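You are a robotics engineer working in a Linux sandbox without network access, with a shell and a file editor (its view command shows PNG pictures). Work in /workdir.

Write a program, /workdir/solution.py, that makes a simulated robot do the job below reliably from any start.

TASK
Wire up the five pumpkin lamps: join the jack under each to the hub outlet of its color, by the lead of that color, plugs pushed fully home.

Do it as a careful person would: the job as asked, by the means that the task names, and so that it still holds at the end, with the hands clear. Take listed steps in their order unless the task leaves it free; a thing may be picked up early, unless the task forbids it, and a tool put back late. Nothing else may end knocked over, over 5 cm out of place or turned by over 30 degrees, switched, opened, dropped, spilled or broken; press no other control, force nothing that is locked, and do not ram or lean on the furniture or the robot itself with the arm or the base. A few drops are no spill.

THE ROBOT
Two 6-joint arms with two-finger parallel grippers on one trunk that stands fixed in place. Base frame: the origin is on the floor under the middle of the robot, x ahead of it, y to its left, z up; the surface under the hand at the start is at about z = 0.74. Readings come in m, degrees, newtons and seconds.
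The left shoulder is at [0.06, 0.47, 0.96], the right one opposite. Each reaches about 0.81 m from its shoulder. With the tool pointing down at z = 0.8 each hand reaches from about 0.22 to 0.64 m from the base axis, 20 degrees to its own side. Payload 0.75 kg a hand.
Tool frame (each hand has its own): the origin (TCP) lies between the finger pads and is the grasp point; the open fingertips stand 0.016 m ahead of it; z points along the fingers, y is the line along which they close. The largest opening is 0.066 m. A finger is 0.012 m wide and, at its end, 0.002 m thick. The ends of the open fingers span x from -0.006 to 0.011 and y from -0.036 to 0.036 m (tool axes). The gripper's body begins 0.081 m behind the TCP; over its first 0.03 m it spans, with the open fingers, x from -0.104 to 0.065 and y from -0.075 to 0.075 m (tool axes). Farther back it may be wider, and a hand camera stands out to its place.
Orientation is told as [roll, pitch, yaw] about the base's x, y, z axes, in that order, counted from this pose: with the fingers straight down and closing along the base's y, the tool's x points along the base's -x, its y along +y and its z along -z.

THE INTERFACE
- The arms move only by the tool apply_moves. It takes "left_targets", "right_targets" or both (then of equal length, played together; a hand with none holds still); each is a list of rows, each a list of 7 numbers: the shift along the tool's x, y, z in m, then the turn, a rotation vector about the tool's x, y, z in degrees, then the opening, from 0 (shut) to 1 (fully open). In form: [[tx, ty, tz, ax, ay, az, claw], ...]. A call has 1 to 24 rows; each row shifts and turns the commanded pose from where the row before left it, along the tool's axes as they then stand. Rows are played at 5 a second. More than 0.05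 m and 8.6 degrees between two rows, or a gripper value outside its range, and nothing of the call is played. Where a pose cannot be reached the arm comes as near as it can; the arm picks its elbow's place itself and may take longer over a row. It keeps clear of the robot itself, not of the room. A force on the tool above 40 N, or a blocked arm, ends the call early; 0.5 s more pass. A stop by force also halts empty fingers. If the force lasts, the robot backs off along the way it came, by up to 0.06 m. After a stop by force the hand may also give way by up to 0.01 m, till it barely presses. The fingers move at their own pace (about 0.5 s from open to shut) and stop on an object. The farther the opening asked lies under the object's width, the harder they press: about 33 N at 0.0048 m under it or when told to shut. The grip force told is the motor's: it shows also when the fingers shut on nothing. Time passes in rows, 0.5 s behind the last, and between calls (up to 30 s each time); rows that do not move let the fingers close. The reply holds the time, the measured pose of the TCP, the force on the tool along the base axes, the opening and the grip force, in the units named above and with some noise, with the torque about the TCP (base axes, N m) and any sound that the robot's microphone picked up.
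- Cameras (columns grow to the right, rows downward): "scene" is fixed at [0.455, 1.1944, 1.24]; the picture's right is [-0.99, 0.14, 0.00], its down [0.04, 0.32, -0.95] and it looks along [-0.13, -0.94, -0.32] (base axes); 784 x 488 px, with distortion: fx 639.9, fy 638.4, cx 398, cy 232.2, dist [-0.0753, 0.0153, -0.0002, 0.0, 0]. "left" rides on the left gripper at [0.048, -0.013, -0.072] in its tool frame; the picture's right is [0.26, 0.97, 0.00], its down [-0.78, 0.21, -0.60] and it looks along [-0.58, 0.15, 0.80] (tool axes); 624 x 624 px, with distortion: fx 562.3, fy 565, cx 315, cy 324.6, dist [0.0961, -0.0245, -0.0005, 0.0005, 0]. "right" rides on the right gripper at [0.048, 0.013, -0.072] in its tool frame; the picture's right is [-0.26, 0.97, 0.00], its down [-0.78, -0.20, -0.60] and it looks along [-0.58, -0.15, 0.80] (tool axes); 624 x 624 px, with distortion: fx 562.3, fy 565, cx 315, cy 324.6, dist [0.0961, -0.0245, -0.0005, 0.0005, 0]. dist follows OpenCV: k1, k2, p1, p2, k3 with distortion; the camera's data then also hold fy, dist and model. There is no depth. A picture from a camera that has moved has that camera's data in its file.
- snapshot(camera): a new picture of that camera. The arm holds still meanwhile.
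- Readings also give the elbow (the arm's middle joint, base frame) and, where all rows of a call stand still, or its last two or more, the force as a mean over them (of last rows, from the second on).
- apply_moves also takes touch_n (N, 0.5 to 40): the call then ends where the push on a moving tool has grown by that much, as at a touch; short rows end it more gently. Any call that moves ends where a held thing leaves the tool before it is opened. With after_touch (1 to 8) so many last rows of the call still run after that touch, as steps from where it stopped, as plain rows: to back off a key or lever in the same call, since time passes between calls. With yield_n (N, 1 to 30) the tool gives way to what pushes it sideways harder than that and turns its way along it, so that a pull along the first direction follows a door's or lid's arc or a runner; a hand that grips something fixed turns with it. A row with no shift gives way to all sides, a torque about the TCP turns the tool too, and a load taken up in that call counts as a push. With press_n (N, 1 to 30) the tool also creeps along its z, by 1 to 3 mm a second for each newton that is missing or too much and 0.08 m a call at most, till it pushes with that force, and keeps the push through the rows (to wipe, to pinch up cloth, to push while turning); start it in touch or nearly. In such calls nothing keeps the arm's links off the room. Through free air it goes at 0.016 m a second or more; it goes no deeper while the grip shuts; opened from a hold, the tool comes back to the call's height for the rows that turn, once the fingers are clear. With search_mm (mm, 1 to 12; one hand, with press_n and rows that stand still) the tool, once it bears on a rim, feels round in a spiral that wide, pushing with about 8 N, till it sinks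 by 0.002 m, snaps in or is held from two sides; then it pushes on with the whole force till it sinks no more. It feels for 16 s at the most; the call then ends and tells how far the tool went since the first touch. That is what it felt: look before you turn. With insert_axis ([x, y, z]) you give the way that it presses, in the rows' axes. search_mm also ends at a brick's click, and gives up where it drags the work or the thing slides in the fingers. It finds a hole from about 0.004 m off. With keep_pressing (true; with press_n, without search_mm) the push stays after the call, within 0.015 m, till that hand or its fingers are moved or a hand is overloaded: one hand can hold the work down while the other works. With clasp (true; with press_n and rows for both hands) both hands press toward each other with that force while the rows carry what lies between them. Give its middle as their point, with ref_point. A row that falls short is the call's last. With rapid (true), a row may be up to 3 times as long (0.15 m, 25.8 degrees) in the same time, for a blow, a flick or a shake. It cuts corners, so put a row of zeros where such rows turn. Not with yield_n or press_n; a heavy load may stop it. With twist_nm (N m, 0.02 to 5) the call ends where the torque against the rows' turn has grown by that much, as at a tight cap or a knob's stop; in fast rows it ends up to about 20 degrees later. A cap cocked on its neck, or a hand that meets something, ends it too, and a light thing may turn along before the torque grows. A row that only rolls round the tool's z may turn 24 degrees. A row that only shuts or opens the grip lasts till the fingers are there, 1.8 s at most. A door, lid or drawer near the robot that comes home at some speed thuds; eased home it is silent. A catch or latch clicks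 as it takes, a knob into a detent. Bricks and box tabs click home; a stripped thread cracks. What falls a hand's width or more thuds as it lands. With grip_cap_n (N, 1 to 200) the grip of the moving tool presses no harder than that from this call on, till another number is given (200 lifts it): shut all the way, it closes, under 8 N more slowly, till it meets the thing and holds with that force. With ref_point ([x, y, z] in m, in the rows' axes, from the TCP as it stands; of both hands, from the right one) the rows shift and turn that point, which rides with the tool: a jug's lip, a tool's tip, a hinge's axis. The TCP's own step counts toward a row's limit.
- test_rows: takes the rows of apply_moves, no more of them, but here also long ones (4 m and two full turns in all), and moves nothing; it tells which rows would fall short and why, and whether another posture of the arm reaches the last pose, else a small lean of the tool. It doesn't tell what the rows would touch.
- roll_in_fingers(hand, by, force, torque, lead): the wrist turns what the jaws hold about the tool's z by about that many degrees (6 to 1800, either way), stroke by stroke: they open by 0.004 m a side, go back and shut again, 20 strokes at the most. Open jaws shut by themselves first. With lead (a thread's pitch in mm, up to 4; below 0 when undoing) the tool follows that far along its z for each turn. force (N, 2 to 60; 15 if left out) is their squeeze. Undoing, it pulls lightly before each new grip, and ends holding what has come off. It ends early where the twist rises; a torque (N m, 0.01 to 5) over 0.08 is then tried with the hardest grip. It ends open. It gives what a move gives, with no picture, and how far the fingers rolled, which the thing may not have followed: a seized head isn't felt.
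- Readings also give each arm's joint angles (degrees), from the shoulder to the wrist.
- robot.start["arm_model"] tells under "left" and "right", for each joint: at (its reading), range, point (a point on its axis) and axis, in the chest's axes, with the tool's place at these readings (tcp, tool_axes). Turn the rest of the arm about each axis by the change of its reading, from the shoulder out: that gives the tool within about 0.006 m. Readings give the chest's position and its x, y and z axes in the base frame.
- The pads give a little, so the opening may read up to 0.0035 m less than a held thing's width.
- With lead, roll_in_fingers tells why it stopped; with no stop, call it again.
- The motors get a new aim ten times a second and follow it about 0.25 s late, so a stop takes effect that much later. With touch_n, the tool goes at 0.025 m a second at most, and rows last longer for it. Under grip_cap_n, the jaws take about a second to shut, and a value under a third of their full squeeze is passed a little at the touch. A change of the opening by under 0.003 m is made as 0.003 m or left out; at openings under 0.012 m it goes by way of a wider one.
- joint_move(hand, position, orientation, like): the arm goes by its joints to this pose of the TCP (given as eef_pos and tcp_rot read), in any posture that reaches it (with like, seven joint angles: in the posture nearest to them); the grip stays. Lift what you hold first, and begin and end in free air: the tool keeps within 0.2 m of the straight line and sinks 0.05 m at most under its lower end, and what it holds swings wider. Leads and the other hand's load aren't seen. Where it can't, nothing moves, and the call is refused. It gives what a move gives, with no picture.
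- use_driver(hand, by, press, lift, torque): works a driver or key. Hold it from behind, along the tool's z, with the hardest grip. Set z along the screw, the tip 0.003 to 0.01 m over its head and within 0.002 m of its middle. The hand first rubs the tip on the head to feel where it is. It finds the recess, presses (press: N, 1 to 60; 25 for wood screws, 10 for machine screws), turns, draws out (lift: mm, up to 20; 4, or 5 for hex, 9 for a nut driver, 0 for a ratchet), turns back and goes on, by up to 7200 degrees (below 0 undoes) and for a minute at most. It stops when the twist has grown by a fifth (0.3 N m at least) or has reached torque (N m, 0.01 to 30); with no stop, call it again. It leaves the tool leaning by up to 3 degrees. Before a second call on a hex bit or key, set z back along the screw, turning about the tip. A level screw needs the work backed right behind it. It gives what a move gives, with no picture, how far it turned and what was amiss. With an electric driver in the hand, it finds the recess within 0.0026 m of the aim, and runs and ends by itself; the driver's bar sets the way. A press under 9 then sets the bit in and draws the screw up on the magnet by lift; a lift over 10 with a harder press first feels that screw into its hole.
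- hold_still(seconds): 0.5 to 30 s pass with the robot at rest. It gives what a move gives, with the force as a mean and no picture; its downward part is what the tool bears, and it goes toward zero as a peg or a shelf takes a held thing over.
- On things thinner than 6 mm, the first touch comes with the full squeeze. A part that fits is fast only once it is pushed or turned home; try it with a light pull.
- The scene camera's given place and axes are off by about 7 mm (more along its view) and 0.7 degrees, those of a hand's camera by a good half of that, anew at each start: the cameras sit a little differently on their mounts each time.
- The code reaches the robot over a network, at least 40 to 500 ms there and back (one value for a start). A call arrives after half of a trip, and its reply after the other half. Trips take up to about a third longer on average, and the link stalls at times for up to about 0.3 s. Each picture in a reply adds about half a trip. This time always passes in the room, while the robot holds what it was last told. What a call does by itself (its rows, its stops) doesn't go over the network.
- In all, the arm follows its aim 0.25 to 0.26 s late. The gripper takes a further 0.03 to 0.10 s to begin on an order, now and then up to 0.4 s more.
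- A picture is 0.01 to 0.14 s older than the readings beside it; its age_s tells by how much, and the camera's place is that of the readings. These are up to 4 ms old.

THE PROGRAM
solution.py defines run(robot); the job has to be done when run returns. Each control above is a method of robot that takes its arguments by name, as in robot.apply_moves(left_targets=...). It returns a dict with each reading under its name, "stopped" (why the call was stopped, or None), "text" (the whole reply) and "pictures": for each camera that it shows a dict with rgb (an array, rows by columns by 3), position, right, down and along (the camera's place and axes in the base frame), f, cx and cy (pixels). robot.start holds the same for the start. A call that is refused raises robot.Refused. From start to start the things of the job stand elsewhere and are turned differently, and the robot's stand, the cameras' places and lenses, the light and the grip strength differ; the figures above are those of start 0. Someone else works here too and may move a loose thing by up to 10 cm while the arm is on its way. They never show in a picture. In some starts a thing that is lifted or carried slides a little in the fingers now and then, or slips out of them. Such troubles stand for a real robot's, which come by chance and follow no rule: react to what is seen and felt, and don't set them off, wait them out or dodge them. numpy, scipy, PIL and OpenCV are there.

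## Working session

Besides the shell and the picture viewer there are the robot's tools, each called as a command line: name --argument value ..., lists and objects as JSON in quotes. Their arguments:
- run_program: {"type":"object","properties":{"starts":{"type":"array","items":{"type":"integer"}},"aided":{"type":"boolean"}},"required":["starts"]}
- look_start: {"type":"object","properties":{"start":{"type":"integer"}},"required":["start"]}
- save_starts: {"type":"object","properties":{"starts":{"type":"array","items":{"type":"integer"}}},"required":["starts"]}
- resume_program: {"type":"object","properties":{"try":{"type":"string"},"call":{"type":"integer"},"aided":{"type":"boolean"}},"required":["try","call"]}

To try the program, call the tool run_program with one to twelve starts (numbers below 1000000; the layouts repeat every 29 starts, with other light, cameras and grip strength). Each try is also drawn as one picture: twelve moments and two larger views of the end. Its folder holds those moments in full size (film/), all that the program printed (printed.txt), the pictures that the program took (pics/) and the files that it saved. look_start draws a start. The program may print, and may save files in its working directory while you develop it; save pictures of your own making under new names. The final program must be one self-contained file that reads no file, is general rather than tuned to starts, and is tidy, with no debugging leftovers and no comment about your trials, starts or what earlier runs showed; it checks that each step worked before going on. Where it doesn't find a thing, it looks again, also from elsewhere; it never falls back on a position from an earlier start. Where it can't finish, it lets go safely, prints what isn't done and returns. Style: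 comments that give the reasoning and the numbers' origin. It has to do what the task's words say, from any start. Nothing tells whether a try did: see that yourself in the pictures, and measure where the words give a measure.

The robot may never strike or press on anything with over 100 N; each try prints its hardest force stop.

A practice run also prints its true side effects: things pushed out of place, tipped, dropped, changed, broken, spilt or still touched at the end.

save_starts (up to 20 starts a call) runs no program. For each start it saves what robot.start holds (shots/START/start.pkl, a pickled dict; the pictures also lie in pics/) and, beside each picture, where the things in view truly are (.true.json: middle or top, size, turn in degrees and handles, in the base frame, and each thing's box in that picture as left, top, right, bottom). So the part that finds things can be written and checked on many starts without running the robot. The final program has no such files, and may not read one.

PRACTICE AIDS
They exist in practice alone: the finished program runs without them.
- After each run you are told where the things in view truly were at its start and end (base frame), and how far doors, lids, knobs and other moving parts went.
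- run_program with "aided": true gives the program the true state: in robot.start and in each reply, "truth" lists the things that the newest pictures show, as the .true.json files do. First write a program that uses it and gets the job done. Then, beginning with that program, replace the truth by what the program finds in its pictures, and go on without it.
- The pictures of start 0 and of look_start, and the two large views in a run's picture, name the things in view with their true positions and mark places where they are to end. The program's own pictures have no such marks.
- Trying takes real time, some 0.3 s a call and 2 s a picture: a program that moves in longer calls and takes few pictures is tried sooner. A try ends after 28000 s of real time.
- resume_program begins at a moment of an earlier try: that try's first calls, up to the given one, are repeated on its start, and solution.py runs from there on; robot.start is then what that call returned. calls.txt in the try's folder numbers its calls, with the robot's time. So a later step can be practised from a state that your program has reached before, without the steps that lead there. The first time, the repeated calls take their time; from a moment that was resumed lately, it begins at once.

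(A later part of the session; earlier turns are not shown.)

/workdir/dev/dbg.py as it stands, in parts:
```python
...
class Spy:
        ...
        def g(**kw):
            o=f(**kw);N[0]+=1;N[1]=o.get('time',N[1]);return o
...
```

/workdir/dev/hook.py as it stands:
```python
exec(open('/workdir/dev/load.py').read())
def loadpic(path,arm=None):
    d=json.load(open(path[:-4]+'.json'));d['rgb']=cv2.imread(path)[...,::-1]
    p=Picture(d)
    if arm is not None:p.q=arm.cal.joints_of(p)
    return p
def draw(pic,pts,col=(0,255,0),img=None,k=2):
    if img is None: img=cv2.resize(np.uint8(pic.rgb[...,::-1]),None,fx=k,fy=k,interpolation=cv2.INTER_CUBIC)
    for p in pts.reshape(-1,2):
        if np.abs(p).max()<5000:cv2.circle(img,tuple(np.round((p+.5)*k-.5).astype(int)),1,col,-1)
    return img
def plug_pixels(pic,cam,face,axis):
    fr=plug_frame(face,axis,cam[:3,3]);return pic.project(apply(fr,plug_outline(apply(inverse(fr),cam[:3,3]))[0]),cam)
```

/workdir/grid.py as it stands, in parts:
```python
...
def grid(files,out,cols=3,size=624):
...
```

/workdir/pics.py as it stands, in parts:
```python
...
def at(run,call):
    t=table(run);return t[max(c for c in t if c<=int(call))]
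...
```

```bash
cd /workdir && cat pics.py crop2.py grid.py dev/lay.py dev/plan0.py; grep -v "   push\|   line" runs/020_start0/printed.txt | cut -c1-230 | head -150
```

```text
"""pics.py RUN COLS SIZE call... : montage of the snapshots at (or just before) these calls"""
import sys,glob,re,os
from grid import grid
def table(run):
    d=glob.glob('/workdir/runs/%s*'%run)[0]
    calls=[int(re.match(r'\s*(\d+)',l).group(1)) for l in open(d+'/calls.txt') if 'snapshot' in l]
    files=[f for f in sorted(glob.glob(d+'/pics/*.png'),key=lambda f:int(os.path.basename(f).split('_')[0])) if not os.path.basename(f).startswith('000')]
    return dict(zip(calls[len(calls)-len(files):],files))
def at(run,call):
    t=table(run);return t[max(c for c in t if c<=int(call))]
if __name__=='__main__':
    grid([at(sys.argv[1],c) for c in sys.argv[4:]],'/workdir/viz/g.png',int(sys.argv[2]),int(sys.argv[3]))
import sys,cv2,numpy as np
from pics import at
ims=[]
for c in sys.argv[3:]:
    f=at(sys.argv[1],c);im=cv2.imread(f);x=220 if 'left' in f else 250
    im=np.uint8(255*(im[140:340,x:x+160]/255)**0.7);im=cv2.resize(im,None,fx=2.4,fy=2.4,interpolation=cv2.INTER_CUBIC);cv2.putText(im,c,(5,18),0,.6,(0,0,255),2);ims.append(im)
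n=int(sys.argv[2])
while len(ims)%n:ims.append(ims[0]*0)
cv2.imwrite('viz/g.png',np.vstack([np.hstack(ims[i:i+n]) for i in range(0,len(ims),n)]))
import sys,glob,cv2,numpy as np,os
def grid(files,out,cols=3,size=624):
    ims=[]
    for f in files:
        im=cv2.imread(f); h,w=im.shape[:2]; s=size/max(h,w)
        im=cv2.resize(im,(int(round(w*s)),int(round(h*s))),interpolation=cv2.INTER_AREA if s<1 else cv2.INTER_CUBIC)
        im=np.pad(im,((0,size-im.shape[0]),(0,size-im.shape[1]),(0,0)))
        cv2.putText(im,os.path.basename(f)[:-4],(5,18),0,0.55,(0,0,255),2); ims.append(im)
    while len(ims)%cols: ims.append(np.zeros_like(ims[0]))
    cv2.imwrite(out,np.vstack([np.hstack(ims[i:i+cols]) for i in range(0,len(ims),cols)]))
if __name__=='__main__':
    grid(sys.argv[4:],sys.argv[1],int(sys.argv[2]),int(sys.argv[3]))
exec(open('/workdir/dev/hook.py').read())
def layout(s):
    th=json.load(open(f'/workdir/shots/{s}/pics/000_scene.true.json'))['things']
    sw=[t for t in th if 'switch' in t['name']]
    out=[]
    for t in th:
        if t['name'].endswith('plug'):
            c=t['name'].split()[0];lead=[l for l in th if l['name']==c+' lead'][0]
            p=np.array(t['centre']);ax=direction(rad(t['yaw']+90))
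            if (p-lead['centre'])@ax<0:ax=-ax
            out.append(Plug(c,p+ax*0.013,ax))
    return (np.array(sw[0]['centre'][:2])-[0.033,-0.096] if sw else None),sorted(out,key=lambda p:p.colour)
if __name__=='__main__':
  for s in range(29):
    f,ps=layout(s)
    print(s,f,' '.join('%s(%d,%d,%d)'%(p.colour[0],p.face[0]*1e3,p.face[1]*1e3,np.degrees(p.yaw)) for p in ps))
exec(open('/workdir/dev/lay.py').read().split("if __name__")[0])
class R:pass
for s in range(29):
    r=R();r.start=pickle.load(open(f'shots/{s}/start.pkl','rb'))
    job=Wiring(r);S=job.station;f,ps=layout(s);S.place=np.r_[f,0]
    S.colours=['white','yellow','purple','orange','green','yellow','purple','white','green','orange']
    out=[];t0=time.time()
    if s in(0,1,3,7,13,16):print('  plugging',[[ (lambda w:w and (round(w[0],1),round(np.degrees(w[1]))))(plugging_lean(S,a,k,nominal_hold())) for a in S.arms] for k in range(10)])
    for p in ps:
        slot=S.colours.index(p.colour);w=job.best_grasp(slot,[p])
        out.append(p.colour[0]+':'+('NONE' if w is None else '%s%s%d/%d%s'%(w[1].arm.hand[0],'f' if w[1].hold[0,0]>0 else '',round(np.degrees(np.arcsin(abs(w[1].hold[2,0])))),round(np.degrees(w[1].lean)),'' if w[2] else '*')))
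    print(s,' '.join(out),'%.1fs'%(time.time()-t0),[a.tool[:3,3].round(2).tolist() for a in S.arms])
[43] calibrated left 2 [7, 6, 7, 7, 8, 4, 4, 5, 3, 4, 2] [0.5 0.  0. ] [ 0.  -0.  -0.3 -0.2 -0.   4.2] [ 0.  -0.  -2.2 -3.8 -0.9 -2.2] rms 0.4901575025565116
[85] calibrated right 2 [7, 6, 8, 6, 7, 4, 5, 5, 3, 4, 1] [ 0.5 -0.  -0. ] [ 0.7  0.4 -0.6 -2.2 -0.1  1.6] [-0.9  0.4  0.   4.   5.2 -3.9] rms 0.5252868712516787
[85] ['white', 'yellow', 'purple', 'orange', 'green', 'yellow', 'purple', 'white', 'green', 'orange']
[88] view (1, 0.09) [p(461.7,-7.8,745.9,-120|0.85), p(425.7,13.0,745.9,-120|0.85), w(286.6,-122.9,746.0,71|0.83), w(318.6,-124.7,746.1,76|0.82)]
[91] view (1, 0.29) [o(248.1,-432.5,745.8,-81|0.93), w(287.4,-122.2,746.0,71|0.89), o(291.6,-417.2,745.9,-87|0.89), w(319.5,-123.2,745.9,77|0.80)]
[94] view (1, 0.49) [o(292.3,-415.9,745.9,-87|0.96)]
[98] view (0, 0.09) [p(460.4,-7.1,746.0,-120|1.00), p(424.2,13.7,746.0,-120|1.00), g(414.0,159.2,746.0,-120|0.85), g(450.4,139.0,746.0,-120|0.81), w(285.4,-121.6,746.0,70|0.57)]
[101] view (0, 0.29) [g(449.7,138.6,746.0,-119|0.96), g(413.3,159.1,746.1,-119|0.96), y(263.9,383.8,745.9,112|0.93), y(302.8,399.2,745.9,112|0.93)]
[104] view (0, 0.49) [y(302.4,400.4,746.0,111|0.98), y(263.2,384.7,746.1,112|0.94)]
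[104] mark t=134 []
[104] == slot 2 purple outlet (p(424.2,13.7,746.0,-120|1.00), 'left', array([-1. ,  0. ,  0.3]), 'lean 8', np.False_)
[109]   seen p(423.6,13.3,746.3,-120|0.97) pitch -0 was p(424.2,13.7,746.0,-120|1.00)
[112]   down [-0.4 -0.8 -0.7] [0.6 0.3 4.6]
[113]   width 0.0109
[114]   spot p(391.5,60.0,746.0,-120|1.00) -0.09314385476410175
[119]   down [-0.1 -0.  -1.2] [-0.4  0.4  1.8]
[121] mark t=162 []
[125] view (0, 0.09) [p(460.4,-7.3,746.0,-120|1.00), p(390.7,62.6,746.0,-121|1.00), g(450.2,138.6,746.0,-120|0.83), g(414.4,159.1,746.0,-119|0.67), w(277.2,-145.1,746.0,-109|0.56), w(492.3,127.5,746.0,-164|0.53)]
[125] == slot 2 purple outlet (p(390.7,62.6,746.0,-121|1.00), 'left', array([-0.8,  0. ,  0.6]), 'lean 8', True)
[130]   seen p(390.2,62.9,746.6,-121|0.99) pitch -0 was p(390.7,62.6,746.0,-121|1.00)
[133]   down [-0.7  0.5 -0.4] [-4.1  4.6  3. ]
[134]   width 0.0105
[137]   held [-1.5 -0.   1. ] [-0.  -1.1  0.3] bite 5.7 score 0.94 w 0.0105
[141]   held [-1.9 -0.   1.1] [-0.  -1.6  0.3] bite 5.7 score 0.96 w 0.0105
[141]   rings [ 0.7 -0.1  0.1] [ 0 13 53  0  0  0  0 31  0  0] lean -7 [ 59.1  49.6  73.4 -40.7  40.3  84.5]
[161]   !! ['heard: snap']
[161]    end [ 8.5 -0.3 -0.1] True [-15.4   9.3   1.2]
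The purple outlet is plugged.
[166] mark t=227 [2]
[169] view (0, 0.09) [w(285.5,-121.4,746.1,71|0.82), p(461.0,-7.5,746.0,-119|0.80), g(413.8,159.0,745.9,-119|0.80), g(449.2,138.5,746.0,-119|0.70), w(317.5,-122.3,746.0,76|0.63)]
[169] == slot 4 green outlet (g(413.8,159.0,745.9,-119|0.80), 'left', array([-0.8,  0. ,  0.6]), 'lean 8', True)
[174]   seen g(412.8,158.8,746.7,-119|0.86) pitch -0 was g(413.8,159.0,745.9,-119|0.80)
[176]   down [ 1.1 -0.1  0.5] [ 0.1 -0.7  1.5]
[177]   width 0.0105
[180]   held [-0.6 -0.  -0.5] [-0.  -1.3  0.1] bite 4.2 score 0.85 w 0.0105
[184]   held [-1.7 -0.1 -0.3] [-0.  -0.4  0.4] bite 4.6 score 0.92 w 0.0105
[184]   rings [ 0.8  0.  -0.3] [ 0  0  0  8 69  0  0  0 82  0] lean 0 [ 54.5  39.4  93.4 -49.   36.3  87.9]
[204]   !! ['heard: snap']
[204]    end [ 7.9 -0.7  1.3] True [-17.2   5.   -1.8]
The green outlet is plugged.
[209] mark t=285 [2, 4]
[213] view (1, 0.09) [w(318.8,-123.8,746.1,77|0.82), p(478.5,18.2,746.0,-95|0.81), w(286.6,-123.0,746.1,71|0.78)]
[213] == slot 0 white outlet (w(318.8,-123.8,746.1,77|0.82), 'right', array([-0.8,  0. ,  0.6]), 'lean 8', True)
[217]   seen w(317.6,-125.1,747.4,76|0.92) pitch -0 was w(318.8,-123.8,746.1,77|0.82)
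[222]   down [-0.2  0.2  0.6] [0.3 0.8 5.8]
[223]   width 0.0105
[226]   held [0.9 0.2 0.7] [-0.   0.4 -0.5] bite 5.8 score 0.87 w 0.0105
[230]   held [1.  0.1 0.3] [-0.   0.3 -0.4] bite 5.3 score 0.93 w 0.0105
[230]   rings [-0.2  0.4 -0.5] [26 37  0  0  0  0 89  0  0  0] lean 0 [ 54.   39.5  94.9 -50.5  36.2  94.4]
[250]   !! ['heard: snap']
[250]    end [8.3 0.4 0.5] True [-14.4  -6.4   4.7]
The white outlet is plugged.
[255] mark t=349 [0, 2, 4]
[259] view (0, 0.09) [p(477.0,18.0,746.1,-95|0.98), w(297.3,-91.9,746.2,45|0.88), g(461.9,133.4,746.0,-90|0.87)]
[259] == slot 8 green jack (g(461.9,133.4,746.0,-90|0.87), 'left', array([-0.8,  0. ,  0.6]), 'lean 0', True)
[264]   seen g(462.0,131.8,746.7,-89|0.97) pitch -0 was g(461.9,133.4,746.0,-90|0.87)
[267]   down [-0.8 -1.2  0. ] [ 0.5 -1.2  2. ]
[268]   width 0.0105
[271]   held [-1.1 -0.1  1.1] [0.  0.5 0.3] bite 6.3 score 0.90 w 0.0105
[275]   held [-2.4 -0.1  1.4] [0.  0.5 0.6] bite 6.5 score 0.84 w 0.0105
[275]   rings [ 2.3  0.2 -0.7] [ 0  0  0  0  0  0  0  0 58  0] lean 0 [ 46.5  34.6  90.8 -43.7  36.8  73.5]
[297]   !! ['heard: snap']
[297]    end [ 6.4 -0.6  1.6] True [-20.1   7.2  -1.6]
The green jack is plugged.
[302] mark t=413 [0, 2, 4, 8]
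[305] view (0, 0.09) [p(477.1,18.1,746.0,-95|1.00), w(297.6,-91.6,745.9,45|0.86)]
[305] == slot 6 purple jack None
Setback: no grip found for the purple jack.
[305] mark t=418 [0, 2, 4, 8]
[308] view (0, 0.09) [p(477.4,18.2,746.0,-95|0.98), w(297.8,-91.5,745.9,45|0.88)]
[308] == slot 6 purple jack None
Setback: no grip found for the purple jack.
[308] mark t=421 [0, 2, 4, 8]
[311] view (0, 0.09) [p(477.3,18.1,746.1,-95|0.98), w(297.7,-91.6,746.0,45|0.90)]
[311] == slot 6 purple jack None
Setback: no grip found for the purple jack.
[311] mark t=423 [0, 2, 4, 8]
[314] view (0, 0.29) [y(303.0,399.4,745.9,111|0.95), y(264.0,383.9,746.0,111|0.92)]
[314] == slot 1 yellow outlet (y(303.0,399.4,745.9,111|0.95), 'left', array([-0.8,  0. ,  0.6]), 'lean 0', True)
[318]   seen y(302.8,399.7,746.1,112|0.99) pitch -0 was y(303.0,399.4,745.9,111|0.95)
[321]   down [-0.5 -0.4 -0.8] [-3.   2.3  1.1]
[322]   width 0.0105
[325]   held [-1.1 -0.   0.5] [0.  0.7 0.1] bite 5.7 score 0.97 w 0.0105
[329]   held [-2. -0.  1.] [0.  1.  0.6] bite 6.2 score 0.95 w 0.0105
[329]   rings [ 0.9  0.2 -0. ] [ 7 50  0  0  0  0  0 76  0  0] lean -22 [ 59.8  52.1  72.7 -47.9  27.3  99.9]
[353]   !! ['heard: snap']
[353]    end [ 7.9 -0.3  1.3] True [-19.7  11.6   1.6]
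The yellow outlet is plugged.
[358] mark t=482 [0, 1, 2, 4, 8]
[362] view (1, 0.49) []
[366] view (0, 0.09) [p(485.6,10.8,746.0,-69|0.98), w(297.9,-91.6,746.0,45|0.86)]
[370] view (1, 0.09) [p(486.5,9.8,746.0,-69|1.00), w(298.6,-93.4,746.1,45|0.84)]
[370] == slot 3 orange outlet (o(248.1,-432.5,745.8,-81|0.93), 'right', array([-1.,  0.,  0.]), 'lean -8', np.False_)
[374]   seen o(247.6,-432.3,746.0,-83|0.20) pitch 0 was o(248.1,-432.5,745.8,-81|0.93)
Setback: the orange plug is not where it was seen.
[375] mark t=516 [0, 1, 2, 4, 8]
[378] view (1, 0.09) [w(298.8,-93.3,746.0,45|0.93), p(485.3,12.9,746.0,-69|0.70)]
[381] view (1, 0.29) [w(299.7,-93.6,746.0,45|0.96), o(256.7,-421.2,745.9,-85|0.95), o(312.1,-378.4,745.9,-91|0.95)]
[381] == slot 3 orange outlet (o(312.1,-378.4,745.9,-91|0.95), 'right', array([-0.8,  0. ,  0.6]), 'lean 0', True)
[385]   seen o(313.0,-377.7,746.3,-91|0.94) pitch 2 was o(312.1,-378.4,745.9,-91|0.95)
[389]   down [-0.3  0.4 -0.1] [ 2.8  2.9 -3.7]
[390]   width 0.0105
[393]   held [-2.8  0.   0.8] [-0.   1.1 -0.5] bite 6.0 score 0.97 w 0.0105
[397]   held [-3.2  0.1  1.1] [-0.   0.9 -0.7] bite 6.3 score 0.87 w 0.0105
[397]   rings [-0.5  0.4 -0.2] [ 0  0  0 33 30  0  0 45  0  0] lean 22 [ 58.8  51.9  73.1 -47.7  26.8 104.2]
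[422]   !! ['heard: snap']
[422]    end [ 8.3 -0.1  1.2] True [-19.8  -9.1  -0.7]
The orange outlet is plugged.
[427] mark t=581 [0, 1, 2, 3, 4, 8]
[430] view (1, 0.09) [p(486.6,9.5,746.0,-68|1.00), w(240.0,-27.8,746.0,-51|0.72)]
[434] view (0, 0.09) [w(223.7,-6.4,746.0,128|0.91), p(485.1,10.6,746.0,-69|0.90)]
[434] == slot 7 white jack (w(223.7,-6.4,746.0,128|0.91), 'right', array([-0.8,  0. ,  0.6]), 'lean 8', True)
[439]   seen w(225.0,-10.9,747.9,128|0.98) pitch -1 was w(223.7,-6.4,746.0,128|0.91)
[445]   down [0.6 0.1 0.6] [ -4.6 -10.7   9.6]
[446]   width 0.0109
[449]   held [2.8 0.2 0. ] [-0.  -0.9  0.5] bite 4.7 score 0.90 w 0.0109
[453]   held [1.2 0.4 0.2] [0.  0.5 0.1] bite 5.3 score 0.92 w 0.0109
[453]   rings [ 0.2  0.6 -0.5] [ 0 15 30  0  0  0  0 30  0  0] lean 15 [ 50.5  43.9  75.5 -30.   26.9  82.1]
[474]   !! ['heard: snap']
[474]    end [7.4 0.9 0.4] True [-15.5  -8.1   0.8]
The white jack is plugged.
[479] mark t=658 [0, 1, 2, 3, 4, 7, 8]
[483] view (0, 0.09) [p(485.4,10.7,746.0,-69|0.95)]
[483] == slot 6 purple jack None
Setback: no grip found for the purple jack.
[483] mark t=666 [0, 1, 2, 3, 4, 7, 8]
[486] view (0, 0.29) [y(256.5,360.2,745.9,96|0.95)]
[489] view (0, 0.09) [p(485.6,10.8,746.0,-69|1.00)]
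[493] view (1, 0.09) [p(486.4,9.5,746.0,-69|0.93)]
[493] == slot 5 yellow jack (y(256.5,360.2,745.9,96|0.95), 'left', array([-0.8,  0. ,  0.6]), 'lean 8', False)
[498]   seen y(256.5,360.5,745.9,96|1.00) pitch -0 was y(256.5,360.2,745.9,96|0.95)
[501]   down [-0.2 -0.4 -0.6] [-0.4  1.   2.8]
[502]   width 0.0109
[503]   spot y(371.5,-140.0,746.0,-60|1.00) 1.0369581641648762
[507]   down [-0.7 -1.6 -0.2] [-3.6  6.9  3.8]
[509] mark t=713 [0, 1, 2, 3, 4, 7, 8]
[513] view (1, 0.09) [y(376.1,-136.6,746.0,-21|1.00), p(486.5,9.5,746.0,-68|1.00)]
[513] == slot 5 yellow jack (y(376.1,-136.6,746.0,-21|1.00), 'right', array([-0.8,  0. ,  0.6]), 'lean 0', True)
[517]   seen y(375.5,-135.1,746.3,-22|1.00) pitch -4 was y(376.1,-136.6,746.0,-21|1.00)
[519]   down [ 1.4  0.6 -0.1] [ 1.6 -0.2  3. ]
[520]   width 0.0109
[523]   held [-1.6 -0.   0.7] [-0.   3.8 -0.3] bite 6.6 score 0.92 w 0.0109
[527]   held [-3.2  0.3  1.5] [-0.   4.  -0.6] bite 7.3 score 0.91 w 0.0109
[527]   rings [-1.   0.7 -0.7] [ 0  0  0  0  0 42  0  0  0  0] lean -7 [ 35.7  24.  112.8 -63.4  29.4  86.8]
[548]   !! ['heard: snap']
[548]    end [9.7 0.9 1.2] True [-19.7  -3.4  -0.2]
The yellow jack is plugged.
[553] mark t=772 [0, 1, 2, 3, 4, 5, 7, 8]
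[556] view (1, 0.49) [o(259.8,-361.9,745.9,-100|0.93)]
[560] view (0, 0.09) [p(485.3,10.9,746.0,-69|0.84)]
```

```bash
cd /workdir && grep -v "   push\|   line" runs/020_start0/printed.txt | cut -c1-200 | sed -n 150,200p; ls runs/020_start0 runs/020_start0/film
```

```text
[560] view (0, 0.09) [p(485.3,10.9,746.0,-69|0.84)]
[564] view (1, 0.09) [p(486.4,9.7,746.0,-68|1.00)]
[564] == slot 9 orange jack (o(256.7,-421.2,745.9,-85|0.95), 'right', array([-0.8,  0. ,  0.6]), 'lean -15', False)
[568]   seen o(262.3,-429.1,747.7,-86|0.12) pitch 1 was o(256.7,-421.2,745.9,-85|0.95)
Setback: the orange plug is not where it was seen.
[569] mark t=804 [0, 1, 2, 3, 4, 5, 7, 8]
[572] view (1, 0.29) [o(259.0,-363.2,745.9,-100|0.93)]
[576] view (0, 0.09) [p(485.5,10.8,746.0,-69|0.95)]
[580] view (1, 0.09) [p(486.6,9.4,746.0,-68|0.99)]
[580] == slot 9 orange jack (o(259.0,-363.2,745.9,-100|0.93), 'right', array([-0.8,  0. ,  0.6]), 'lean -8', False)
[584]   seen o(261.1,-361.2,746.9,-100|0.93) pitch -1 was o(259.0,-363.2,745.9,-100|0.93)
[586]   down [ 0.5 -1.4  0.4] [-2.8 -2.5  3.4]
[587]   width 0.0109
[588]   spot o(331.5,-140.0,746.0,-80|1.00) 0.8349117973810111
[593]   down [ 0.2  0.  -0.3] [-1.7 -2.   4.5]
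[595] mark t=848 [0, 1, 2, 3, 4, 5, 7, 8]
[598] view (1, 0.09) [p(486.7,9.8,746.0,-68|1.00)]
[601] view (1, 0.29) []
[604] view (1, 0.49) []
[608] view (0, 0.09) [p(485.3,10.9,746.0,-69|0.97)]
[611] view (0, 0.29) []
[614] view (0, 0.49) []
[614] == slot 6 purple jack None
Setback: no grip found for the purple jack.
[614] mark t=873 [0, 1, 2, 3, 4, 5, 7, 8]
[617] view (0, 0.09) [p(485.2,10.5,746.0,-69|0.92)]
[620] view (0, 0.29) []
[623] view (0, 0.49) []
[627] view (1, 0.09) [p(486.6,9.8,746.0,-68|0.99)]
[630] view (1, 0.29) []
[633] view (1, 0.49) []
[633] == slot 6 purple jack None
Setback: no grip found for the purple jack.
[633] mark t=900 [0, 1, 2, 3, 4, 5, 7, 8]
[636] view (1, 0.09) [p(486.8,9.9,746.0,-68|0.97)]
[639] view (1, 0.29) []
[642] view (1, 0.49) []
[646] view (0, 0.09) [p(485.4,11.0,746.0,-69|0.97)]
[649] view (0, 0.29) []
[652] view (0, 0.49) []
[652] == slot 6 purple jack None
Setback: no grip found for the purple jack.
[652] mark t=927 [0, 1, 2, 3, 4, 5, 7, 8]
[655] view (0, 0.09) [p(485.2,10.7,746.0,-69|0.92)]
[658] view (0, 0.29) []
[661] view (0, 0.49) []
[665] view (1, 0.09) [p(486.6,9.5,746.0,-68|0.97)]
[668] view (1, 0.29) []
[671] view (1, 0.49) []
[671] == slot 9 orange jack None
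Setback: no grip found for the orange jack.
runs/020_start0:
calls.txt
film
film.png
pics
printed.txt
solution.py
state_104.pkl
state_121.pkl
state_166.pkl
state_209.pkl
state_255.pkl
state_302.pkl
state_305.pkl
state_308.pkl
state_311.pkl
state_358.pkl
state_375.pkl
state_427.pkl
state_479.pkl
state_483.pkl
state_509.pkl
state_553.pkl
state_569.pkl
state_595.pkl
state_614.pkl
state_633.pkl
state_652.pkl
state_671.pkl
state_690.pkl

runs/020_start0/film:
00_0s.png
01_39s.png
02_76s.png
03_117s.png
04_168s.png
05_232s.png
06_324s.png
07_449s.png
08_617s.png
09_726s.png
10_851s.png
11_983s.png
```

```bash
cd /workdir && grep -v "   push\|   line\|  down\|  width\|!!" runs/020_start1/printed.txt | cut -c1-200 | tail -95
```

```text
[388] == slot 3 orange outlet (o(317.6,-340.8,745.9,-87|0.95), 'right', array([-0.8,  0. ,  0.6]), 'lean 0', True)
[392]   seen o(316.5,-340.4,745.9,-87|0.99) pitch -0 was o(317.6,-340.8,745.9,-87|0.95)
[399]   held [ 0.1 -0.1  1.6] [ 0.  -0.1 -0.6] bite 6.6 score 0.93 w 0.0107
[403]   held [ 0.2 -0.   1.7] [ 0.  -0.6 -0.2] bite 6.5 score 0.97 w 0.0110
[403]   rings [-0.2 -0.3 -0.5] [ 0  0  0 63 23  0  0 26  0  0] lean 30 [ 61.4  58.4  61.1 -44.9  25.3 107.8]
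[428]    end [ 8.1  0.6 -0.2] True [-13.9  -7.   -2. ]
The orange outlet is plugged.
[433] mark t=589 [0, 1, 2, 3, 4, 6]
[436] view (1, 0.09) [w(475.0,-111.2,746.0,-35|0.96)]
[439] view (1, 0.29) []
[442] view (1, 0.49) []
[446] view (0, 0.09) [g(486.9,189.2,746.1,-100|0.72)]
[449] view (0, 0.29) [g(486.0,186.6,746.0,-100|1.00), y(395.7,374.5,745.9,112|0.95)]
[452] view (0, 0.49) [y(395.6,373.3,746.0,112|0.89)]
[452] == slot 7 white jack (w(475.0,-111.2,746.0,-35|0.96), 'right', array([-0.8,  0. ,  0.6]), 'lean 8', True)
[457]   seen w(472.1,-109.9,747.9,-35|0.97) pitch -1 was w(475.0,-111.2,746.0,-35|0.96)
[464]   held [ 1.  -0.   0.2] [ 0.  -0.2 -0.3] bite 5.2 score 0.92 w 0.0110
[468]   held [0.5 0.2 0.8] [-0.  -2.5  0.1] bite 5.1 score 0.88 w 0.0110
[468]   rings [ 0.1 -0.4 -0.3] [ 0 21 29  0  0  0  0 64  0  0] lean 22 [ 55.   52.2  59.2 -30.1  34.6  84.3]
[491]    end [7.6 0.3 1.1] True [-9.4  3.1 -5.6]
The white jack is plugged.
[496] mark t=668 [0, 1, 2, 3, 4, 6, 7]
[499] view (1, 0.09) [o(270.2,-273.7,745.8,-101|0.93)]
[503] view (0, 0.29) [g(485.9,186.7,746.0,-100|1.00), y(395.7,374.5,746.0,112|0.93)]
[506] view (0, 0.09) [g(486.9,189.5,746.1,-100|0.79)]
[506] == slot 8 green jack (g(486.9,189.5,746.1,-100|0.79), 'left', array([-1.,  0.,  0.]), 'lean 15', np.False_)
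[511]   seen g(486.9,186.5,746.7,-100|1.00) pitch 1 was g(486.9,189.5,746.1,-100|0.79)
Setback: the green plug needs another grip.
[512] mark t=696 [0, 1, 2, 3, 4, 6, 7]
[516] view (1, 0.29) []
[520] view (0, 0.09) [g(486.8,189.3,746.1,-100|0.72)]
[524] view (1, 0.09) [o(269.8,-274.2,745.9,-101|0.88)]
[524] == slot 9 orange jack (o(269.8,-274.2,745.9,-101|0.88), 'right', array([-0.8,  0. ,  0.6]), 'lean -8', False)
[528]   seen o(269.0,-272.9,746.4,-101|0.96) pitch -1 was o(269.8,-274.2,745.9,-101|0.88)
[533]   spot o(352.5,-140.0,746.0,-80|1.00) 0.9704096578665963
[539] mark t=743 [0, 1, 2, 3, 4, 6, 7]
[542] view (1, 0.09) []
[545] view (1, 0.29) []
[548] view (1, 0.49) []
[552] view (0, 0.09) [g(487.1,189.8,746.1,-100|0.74)]
[555] view (0, 0.29) [g(485.9,186.7,746.0,-100|1.00), y(395.8,374.7,745.9,112|0.95)]
[558] view (0, 0.49) [y(395.6,374.0,745.9,112|0.89)]
[558] == slot 5 yellow jack (y(395.6,374.0,745.9,112|0.89), 'left', array([-0.8,  0. ,  0.6]), 'lean 0', False)
[562]   seen y(396.8,371.1,747.1,113|0.99) pitch 0 was y(395.6,374.0,745.9,112|0.89)
[566]   spot y(352.5,140.0,746.0,80|1.00) 0.7894478929958189
[572] mark t=790 [0, 1, 2, 3, 4, 6, 7]
[575] view (0, 0.09) [y(364.6,163.0,746.1,31|0.91), g(507.3,186.9,746.0,2|0.75)]
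[578] view (0, 0.29) [y(362.1,161.6,745.9,41|1.00), g(506.6,186.4,746.0,2|0.98)]
[581] view (0, 0.49) []
[585] view (1, 0.09) []
[588] view (1, 0.29) []
[591] view (1, 0.49) []
[591] == slot 5 yellow jack (y(362.1,161.6,745.9,41|1.00), 'right', array([-0.8,  0. ,  0.6]), 'lean 8', True)
[595]   seen y(363.0,160.1,746.3,35|0.60) pitch 1 was y(362.1,161.6,745.9,41|1.00)
solution.py:23: RuntimeWarning: invalid value encountered in divide
  return v / np.linalg.norm(v, axis=-1, keepdims=True)
solution.py:676: RuntimeWarning: Mean of empty slice.
  return points[shown], along[shown], shown.mean()
numpy/_core/_methods.py:144: RuntimeWarning: invalid value encountered in scalar divide
  ret = ret.dtype.type(ret / rcount)
solution.py:706: RuntimeWarning: Mean of empty slice.
  return x, (weight * (np.abs(e) < 1.6)).mean() * min(share / 0.6, 1)
numpy/_core/_methods.py:144: RuntimeWarning: invalid value encountered in divide
  ret = ret.dtype.type(ret / rcount)
[601]   held [ 5.3  1.1 -2.5] [ 0.2 20.7  1.1] bite 9.7 score 0.75 w 0.0107
Setback: the plug didn't go into the yellow jack.
Traceback (most recent call last):
  File "solution.py", line 1609, in step
    raise Setback(f"the plug didn't go into the {self.name(slot)}")
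<run_path>.Setback: the plug didn't go into the yellow jack

During handling of the above exception, another exception occurred:

Traceback (most recent call last):
  File "solution.py", line 1643, in run
    job.work()
    ~~~~~~~~^^
  File "solution.py", line 1634, in work
    self.step()
    ~~~~~~~~~^^
  File "solution.py", line 1616, in step
    self.back_off(slot)
    ~~~~~~~~~~~~~^^^^^^
  File "solution.py", line 1596, in back_off
    self.lay_down(slot)
    ~~~~~~~~~~~~~^^^^^^
  File "solution.py", line 1530, in lay_down
    spot = self.laying_spot(slot)
  File "solution.py", line 1526, in laying_spot
    raise Setback(f"no room to lay the {colour} plug down")
<run_path>.Setback: no room to lay the yellow plug down
```

```bash
cd /workdir && python3 - <<'E'
from pics import at
from grid import grid
grid([at('020_start0',598),at('020_start1',542),at('020_start1',578),at('020_start1',591),at('020_start1',595),at('020_start1',601)],'viz/g.png',3,560)
E
```

```text
(no output)
```

View /workdir/viz/g.png

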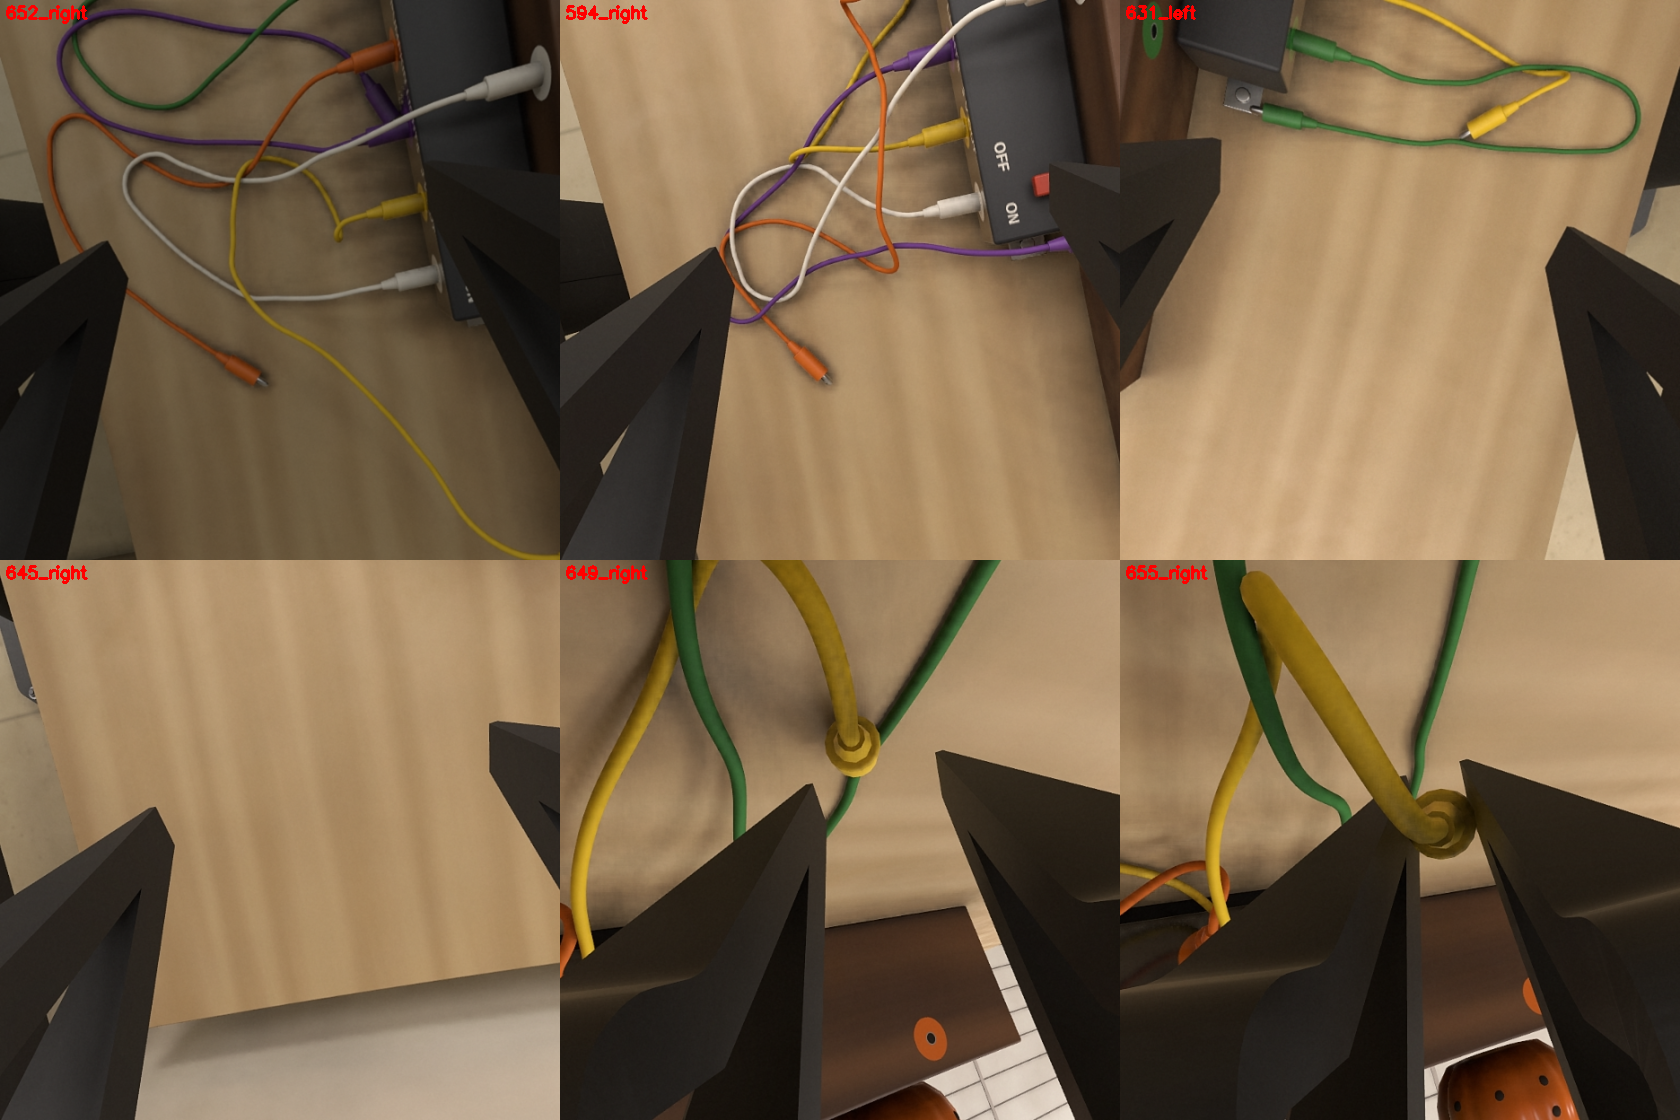

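```bash
cd /workdir && python3 dev/lay.py; cat dev/e1.py; ls -la --time-style=full-iso runs/020_start*/calls.txt runs/020_start*/solution.py runs/020_start*/state_1[01]*.pkl
```

```text
0 [0.5 0. ] g(414,157,-112) g(447,139,-122) o(243,-429,-91) o(289,-414,-86) p(423,13,-122) p(459,-6,-122) w(286,-122,67) w(318,-122,68) y(262,384,107) y(300,399,108)
1 [0.5 0.1] g(440,204,-95) g(476,192,-114) o(274,-337,-94) o(315,-339,-96) p(346,-123,-82) p(387,-115,-83) w(463,-146,101) w(510,-153,74) y(378,417,83) y(420,415,83)
2 [0.5 0. ] g(445,237,-47) g(478,255,-67) o(246,-378,-90) o(287,-375,-91) p(450,-192,-57) p(483,-166,-56) w(474,-239,107) w(522,-243,80) y(257,439,93) y(299,444,93)
3 [0.4 0.1] g(329,275,-66) g(366,282,-84) o(231,-363,-102) o(271,-370,-104) p(358,-93,-90) p(399,-90,-91) w(342,-169,145) w(382,-142,118) y(225,448,81) y(268,445,81)
4 [0.5 0. ] g(424,236,-43) g(455,236,-91) o(276,-383,-114) o(310,-411,-116) p(357,-10,-125) p(391,-34,-127) w(245,-121,129) w(292,-108,96) y(268,361,85) y(310,360,84)
5 [0.5 0.1] g(381,215,-91) g(424,231,-69) o(381,-293,-94) o(423,-294,-94) p(340,7,-85) p(381,3,-91) w(399,-119,105) w(447,-122,80) y(254,406,109) y(294,420,108)
6 [0.4 0.1] g(235,141,-96) g(270,128,-116) o(233,-399,-100) o(275,-405,-102) p(260,-57,-103) p(301,-63,-103) w(380,-111,117) w(418,-92,113) y(301,567,72) y(342,557,72)
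7 [ 0.4 -0. ] g(362,213,-58) g(398,226,-76) p(329,-187,-85) p(369,-181,-86) w(424,-316,81) w(466,-339,53) y(188,400,85) y(230,400,85)
8 [ 0.5 -0. ] g(365,176,-110) g(397,156,-127) o(256,-364,-100) o(297,-369,-100) p(347,-92,-129) p(381,-116,-127) w(424,-241,87) w(468,-260,59) y(264,336,85) y(306,336,85)
9 [0.5 0. ] g(265,66,-64) g(303,84,-64) o(272,-310,-102) o(315,-315,-96) p(282,-19,-129) p(316,-39,-127) w(454,-210,130) w(496,-190,110) y(285,388,98) y(325,398,99)
10 [0.5 0. ] g(358,233,-80) g(396,229,-95) o(400,-517,-58) o(434,-493,-59) p(376,-65,-78) p(415,-46,-68) w(419,-281,134) w(464,-263,107) y(248,326,114) y(288,343,111)
11 [ 0.5 -0. ] g(464,158,-56) g(499,171,-74) o(377,-548,174) o(431,-555,-98) p(380,-213,-126) p(415,-236,-125) w(483,-289,91) w(524,-309,49) y(287,293,77) y(329,286,76)
12 [0.5 0. ] g(463,225,-74) g(502,227,-87) o(271,-441,-81) o(312,-432,-81) p(385,-205,-64) p(422,-188,-68) w(472,-158,90) w(516,-174,63) y(281,324,96) y(323,331,95)
13 [ 0.5 -0.1] g(268,-7,-95) g(310,-14,-94) o(386,-479,-89) o(427,-477,-86) p(438,-316,-65) p(472,-294,-62) w(241,-208,140) w(283,-185,112) y(258,336,106) y(297,354,111)
14 [0.5 0.1] g(438,211,-106) g(475,197,-113) o(325,-361,-87) o(367,-357,-88) p(477,-157,-125) p(513,-179,-123) w(367,-153,98) w(410,-147,93) y(275,495,111) y(313,513,111)
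15 [0.5 0. ] g(392,235,-62) g(428,253,-67) o(286,-384,-86) o(328,-379,-87) p(324,-44,-105) p(368,-40,-109) w(363,-202,119) w(411,-195,92) y(269,384,116) y(305,405,118)
16 [ 0.4 -0.1] g(339,90,-71) g(376,95,-89) o(215,-383,-117) o(245,-409,-123) p(356,-308,-78) p(390,-289,-104) w(404,-369,92) w(450,-384,66) y(215,292,88) y(257,293,86)
17 [0.5 0.1] g(421,328,-114) g(452,306,-131) o(263,-372,-127) o(298,-396,-126) p(389,-89,-94) p(430,-89,-95) w(360,-148,104) w(408,-159,72) y(261,439,105) y(300,452,104)
18 [ 0.5 -0. ] g(388,167,-58) g(424,179,-78) o(281,-533,-98) o(322,-537,-100) p(429,-265,-70) p(468,-248,-70) w(460,-325,109) w(508,-326,81) y(254,400,75) y(296,392,74)
19 [0.5 0.1] g(431,142,-121) g(468,120,-126) o(258,-364,-117) o(296,-382,-118) p(394,24,-96) p(435,19,-100) w(439,-182,122) w(485,-173,96) y(283,490,126) y(333,475,71)
20 [0.5 0.1] g(437,246,-60) g(473,262,-72) o(248,-404,-66) o(286,-386,-65) p(432,59,-131) p(464,32,-131) w(436,-191,118) w(484,-186,91) y(261,534,68) y(300,518,68)
21 [ 0.5 -0. ] g(388,115,-106) g(420,97,-123) o(302,-553,-88) o(344,-551,-90) p(424,-121,-52) p(456,-95,-52) w(356,-257,126) w(402,-244,100) y(246,265,88) y(288,262,88)
22 [0.5 0.1] g(424,310,-110) g(456,289,-127) o(274,-379,-109) o(318,-384,-96) p(359,19,-46) p(392,43,-56) w(337,-141,64) w(378,-121,95) y(259,418,85) y(301,414,85)
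23 [0.5 0. ] g(396,228,-74) g(434,230,-94) o(271,-458,-96) o(312,-461,-96) p(339,-57,-93) p(387,-62,-86) w(341,-207,92) w(386,-220,68) y(252,313,107) y(293,326,103)
24 [0.5 0. ] g(405,243,-105) g(438,226,-122) o(287,-403,-84) o(328,-397,-85) p(475,-226,-99) p(517,-231,-99) w(366,-270,146) w(405,-242,119) y(387,521,72) y(429,512,72)
25 [0.4 0.1] g(349,235,-125) g(383,220,-116) o(227,-343,-100) o(269,-349,-102) p(334,-77,-76) p(374,-65,-77) w(377,-124,55) w(412,-149,50) y(257,541,103) y(295,555,106)
26 [0.5 0. ] g(467,210,-93) g(504,199,-111) o(256,-466,-117) o(311,-473,-114) p(325,-23,-105) p(366,-32,-107) w(242,-125,129) w(287,-111,107) y(284,446,85) y(327,446,85)
27 [ 0.5 -0. ] g(422,109,-66) g(460,118,-81) o(329,-474,-90) o(370,-471,-91) p(344,-206,-83) p(385,-199,-84) w(336,-269,58) w(374,-273,77) y(247,279,68) y(287,263,68)
28 [0.5 0. ] g(356,202,-126) g(383,177,-117) o(273,-385,-88) o(315,-381,-89) p(409,-80,-69) p(448,-63,-69) w(394,-201,137) w(437,-179,110) y(253,311,109) y(293,324,109)
exec(open('/workdir/dev/hook.py').read())
import re,sys;sys.path.insert(0,'/workdir');from pics import at
run='019';job=unmark('runs/019_start1/state_104.pkl');S=job.station
ims=[]
def crop(pic,px,txt):
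    c=px.mean(0);r=max(np.abs(px-c).max()*1.15,40);k=190/r
    A=np.array([[k,0,190-k*c[0]],[0,k,190-k*c[1]]]);im=cv2.warpAffine(np.uint8(255*(pic.rgb[...,::-1]/255)**.7),A,(380,380),flags=cv2.INTER_CUBIC)
    for p in (px-c)*k+190:cv2.circle(im,tuple(np.round(p).astype(int)),1,(255,255,0),-1)
    cv2.putText(im,txt,(3,15),0,.5,(0,0,255),2);return im
def px(pic,cam,f,a):
    fr=plug_frame(f,a,cam[:3,3]);return pic.project(apply(fr,plug_edges(apply(inverse(fr),cam[:3,3]))[0]),cam)
for l in open('runs/019_start1/printed.txt'):
    m=re.match(r'\[(\d+)\]\s+(held|seen 0.022)',l)
    if not m:continue
    f=at(run,m[1]);a=S.arms['right' in f];pic=loadpic(f,a);t0=time.time()
    if m[2]=='held':
        H,s=fit_held(pic,a.cal.mount(),0.011,nominal_hold());E=inverse(nominal_hold())@H
        print(m[1],E[:3,3]*1e3,np.degrees(turn_of(E[:3,:3])),'%.2f %.1fs'%(s,time.time()-t0),l[10:].strip())
        ims.append(crop(pic,px(pic,a.cal.mount(),H[:3,3],H[:3,0]),m[1]))
    else:
        v=[float(x) for x in re.search(r'was \w\((.*?)\|',l)[1].split(',')];p=Plug('white',np.array(v[:3])/1e3,direction(rad(v[3])));cam=a.cal.camera(pic.q)
        p=fit_lying(pic,cam,p,finger_mask(pic,a.cal.mount(),0.03),0.002);print(m[1],p,'pitch %.1f %.1fs'%(np.degrees(p.axis[2]),time.time()-t0),l[10:].strip())
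        ims.append(crop(pic,px(pic,cam,p.face,p.axis),m[1]))
while len(ims)%6:ims.append(ims[0]*0)
cv2.imwrite('viz/g.png',np.vstack([np.hstack(ims[i:i+6]) for i in range(0,len(ims),6)]))
-rw-r--r-- 1 agent agent 16015 1970-01-01 00:00:00.000000000 +0000 runs/020_start0/calls.txt
-rw-r--r-- 1 agent agent 83803 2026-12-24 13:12:54.333733027 +0000 runs/020_start0/solution.py
-rw-r--r-- 1 agent agent 11339 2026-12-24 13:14:19.387645991 +0000 runs/020_start0/state_104.pkl
-rw-r--r-- 1 agent agent 13888 1970-01-01 00:00:00.000000000 +0000 runs/020_start1/calls.txt
-rw-r--r-- 1 agent agent 83803 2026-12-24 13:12:54.163339515 +0000 runs/020_start1/solution.py
-rw-r--r-- 1 agent agent 11231 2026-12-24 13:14:17.155646091 +0000 runs/020_start1/state_104.pkl
-rw-r--r-- 1 agent agent 15942 1970-01-01 00:00:00.000000000 +0000 runs/020_start3/calls.txt
-rw-r--r-- 1 agent agent 83803 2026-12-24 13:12:54.001228371 +0000 runs/020_start3/solution.py
-rw-r--r-- 1 agent agent 11566 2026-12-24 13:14:28.039645602 +0000 runs/020_start3/state_104.pkl
```

```bash
cd /workdir && python3 - <<'E'
import cv2,glob,numpy as np
fs=[sorted(glob.glob('runs/020_start%d/film/*.png'%s))[-1] for s in (0,3)]
ims=[cv2.imread(f) for f in fs];print([i.shape for i in ims])
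cv2.imwrite('viz/g.png',np.hstack(ims))
E
grep -n "snapshot" runs/020_start3/calls.txt | tail -3; grep -v "   push\|   line\|  down\|  width\|!!\|view" runs/020_start3/printed.txt | cut -c1-150 | grep "==\|end\|mark t" | tail -42
```

```text
[(400, 640, 3), (400, 640, 3)]
650:650 1137.5 s snapshot
654:654 1147.1 s snapshot
679:679 1183.8 s snapshot
[104] mark t=172 []
[104] == slot 0 white outlet (w(353.2,-161.3,746.0,123|0.86), 'right', array([-0.8,  0. ,  0.6]), 'lean 0', True)
[141]    end [9.7 0.8 1.1] True [-13.2  -3.6  -1.3]
[146] mark t=244 [0]
[156] == slot 4 green outlet (g(369.7,286.2,745.9,-79|0.91), 'left', array([-0.8,  0. ,  0.6]), 'lean 0', True)
[193]    end [ 8.6 -0.3  0.7] True [-16.2   5.4  -2.9]
[198] mark t=336 [0, 4]
[202] == slot 2 purple outlet (p(365.2,-88.4,746.0,-87|1.00), 'left', array([-0.8,  0. ,  0.6]), 'lean 0', True)
[239]    end [ 8.9 -0.1  0.4] True [-16.4  12.    7.3]
[244] mark t=417 [0, 2, 4]
[252] == slot 6 purple jack (p(405.9,-86.2,746.0,-87|0.96), 'right', array([-1.,  0.,  0.]), 'lean 8', np.False_)
[268] mark t=470 [0, 2, 4]
[271] == slot 6 purple jack (p(364.8,-138.3,746.0,-81|0.97), 'right', array([-0.8,  0. ,  0.6]), 'lean 0', True)
[306]    end [6.8 1.1 1.1] True [-13.2  -4.7  -0.7]
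[311] mark t=537 [0, 2, 4, 6]
[315] == slot 8 green jack (g(336.8,252.5,745.9,-34|0.89), 'left', array([-0.8,  0. ,  0.6]), 'lean -15', True)
[346]    end [ 0.2 -0.7 -0.1] False [-17.9   5.5   1.5]
[374]    end [ 9.4 -1.4  2.8] True [-26.7   9.3   2.2]
[379] mark t=647 [0, 2, 4, 6, 8]
[386] == slot 1 yellow outlet (y(268.6,449.4,745.9,85|0.93), 'left', array([-0.8,  0. ,  0.6]), 'lean 8', True)
[424]    end [ 9.1 -0.4  1.4] True [-14.5   5.2  -0.6]
[429] mark t=735 [0, 1, 2, 4, 6, 8]
[433] == slot 3 orange outlet (o(281.6,-367.9,745.9,-99|0.95), 'right', array([-0.8,  0. ,  0.6]), 'lean -8', True)
[473]    end [10.4 -0.   2.2] True [-13.9   0.3  -1.7]
[478] mark t=817 [0, 1, 2, 3, 4, 6, 8]
[481] == slot 7 white jack (w(415.0,-121.5,746.0,-54|0.91), 'left', array([-0.8,  0. ,  0.6]), 'lean 8', True)
[517]    end [ 7.7 -0.8  0.6] True [-13.6   5.4  -1.3]
[522] mark t=890 [0, 1, 2, 3, 4, 6, 7, 8]
[535] == slot 9 orange jack (o(250.2,-280.1,745.9,-92|0.94), 'right', array([-0.8,  0. ,  0.6]), 'lean -15', False)
[552] mark t=949 [0, 1, 2, 3, 4, 6, 7, 8]
[555] == slot 9 orange jack (o(371.4,-123.5,745.9,-71|0.94), 'left', array([-0.8,  0. ,  0.6]), 'lean 0', True)
[588]    end [ 9.  -0.2 -0.1] True [-13.1   3.9  -0.1]
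[593] mark t=1018 [0, 1, 2, 3, 4, 6, 7, 8, 9]
[603] == slot 5 yellow jack (y(226.3,451.9,746.0,86|0.93), 'left', array([-1.,  0.,  0.]), 'lean 15', np.False_)
[609] mark t=1055 [0, 1, 2, 3, 4, 6, 7, 8, 9]
[619] == slot 5 yellow jack (y(223.1,410.3,745.9,89|0.87), 'left', array([-1.,  0.,  0.]), 'lean 15', np.False_)
[635] mark t=1109 [0, 1, 2, 3, 4, 6, 7, 8, 9]
[638] == slot 5 yellow jack (y(313.4,167.4,745.9,62|0.89), 'right', array([-0.8,  0. ,  0.6]), 'lean 0', True)
[674]    end [ 9.7  0.4 -0.2] True [-14.3  -5.8   0.5]
[679] mark t=1183 [0, 1, 2, 3, 4, 5, 6, 7, 8, 9]
```

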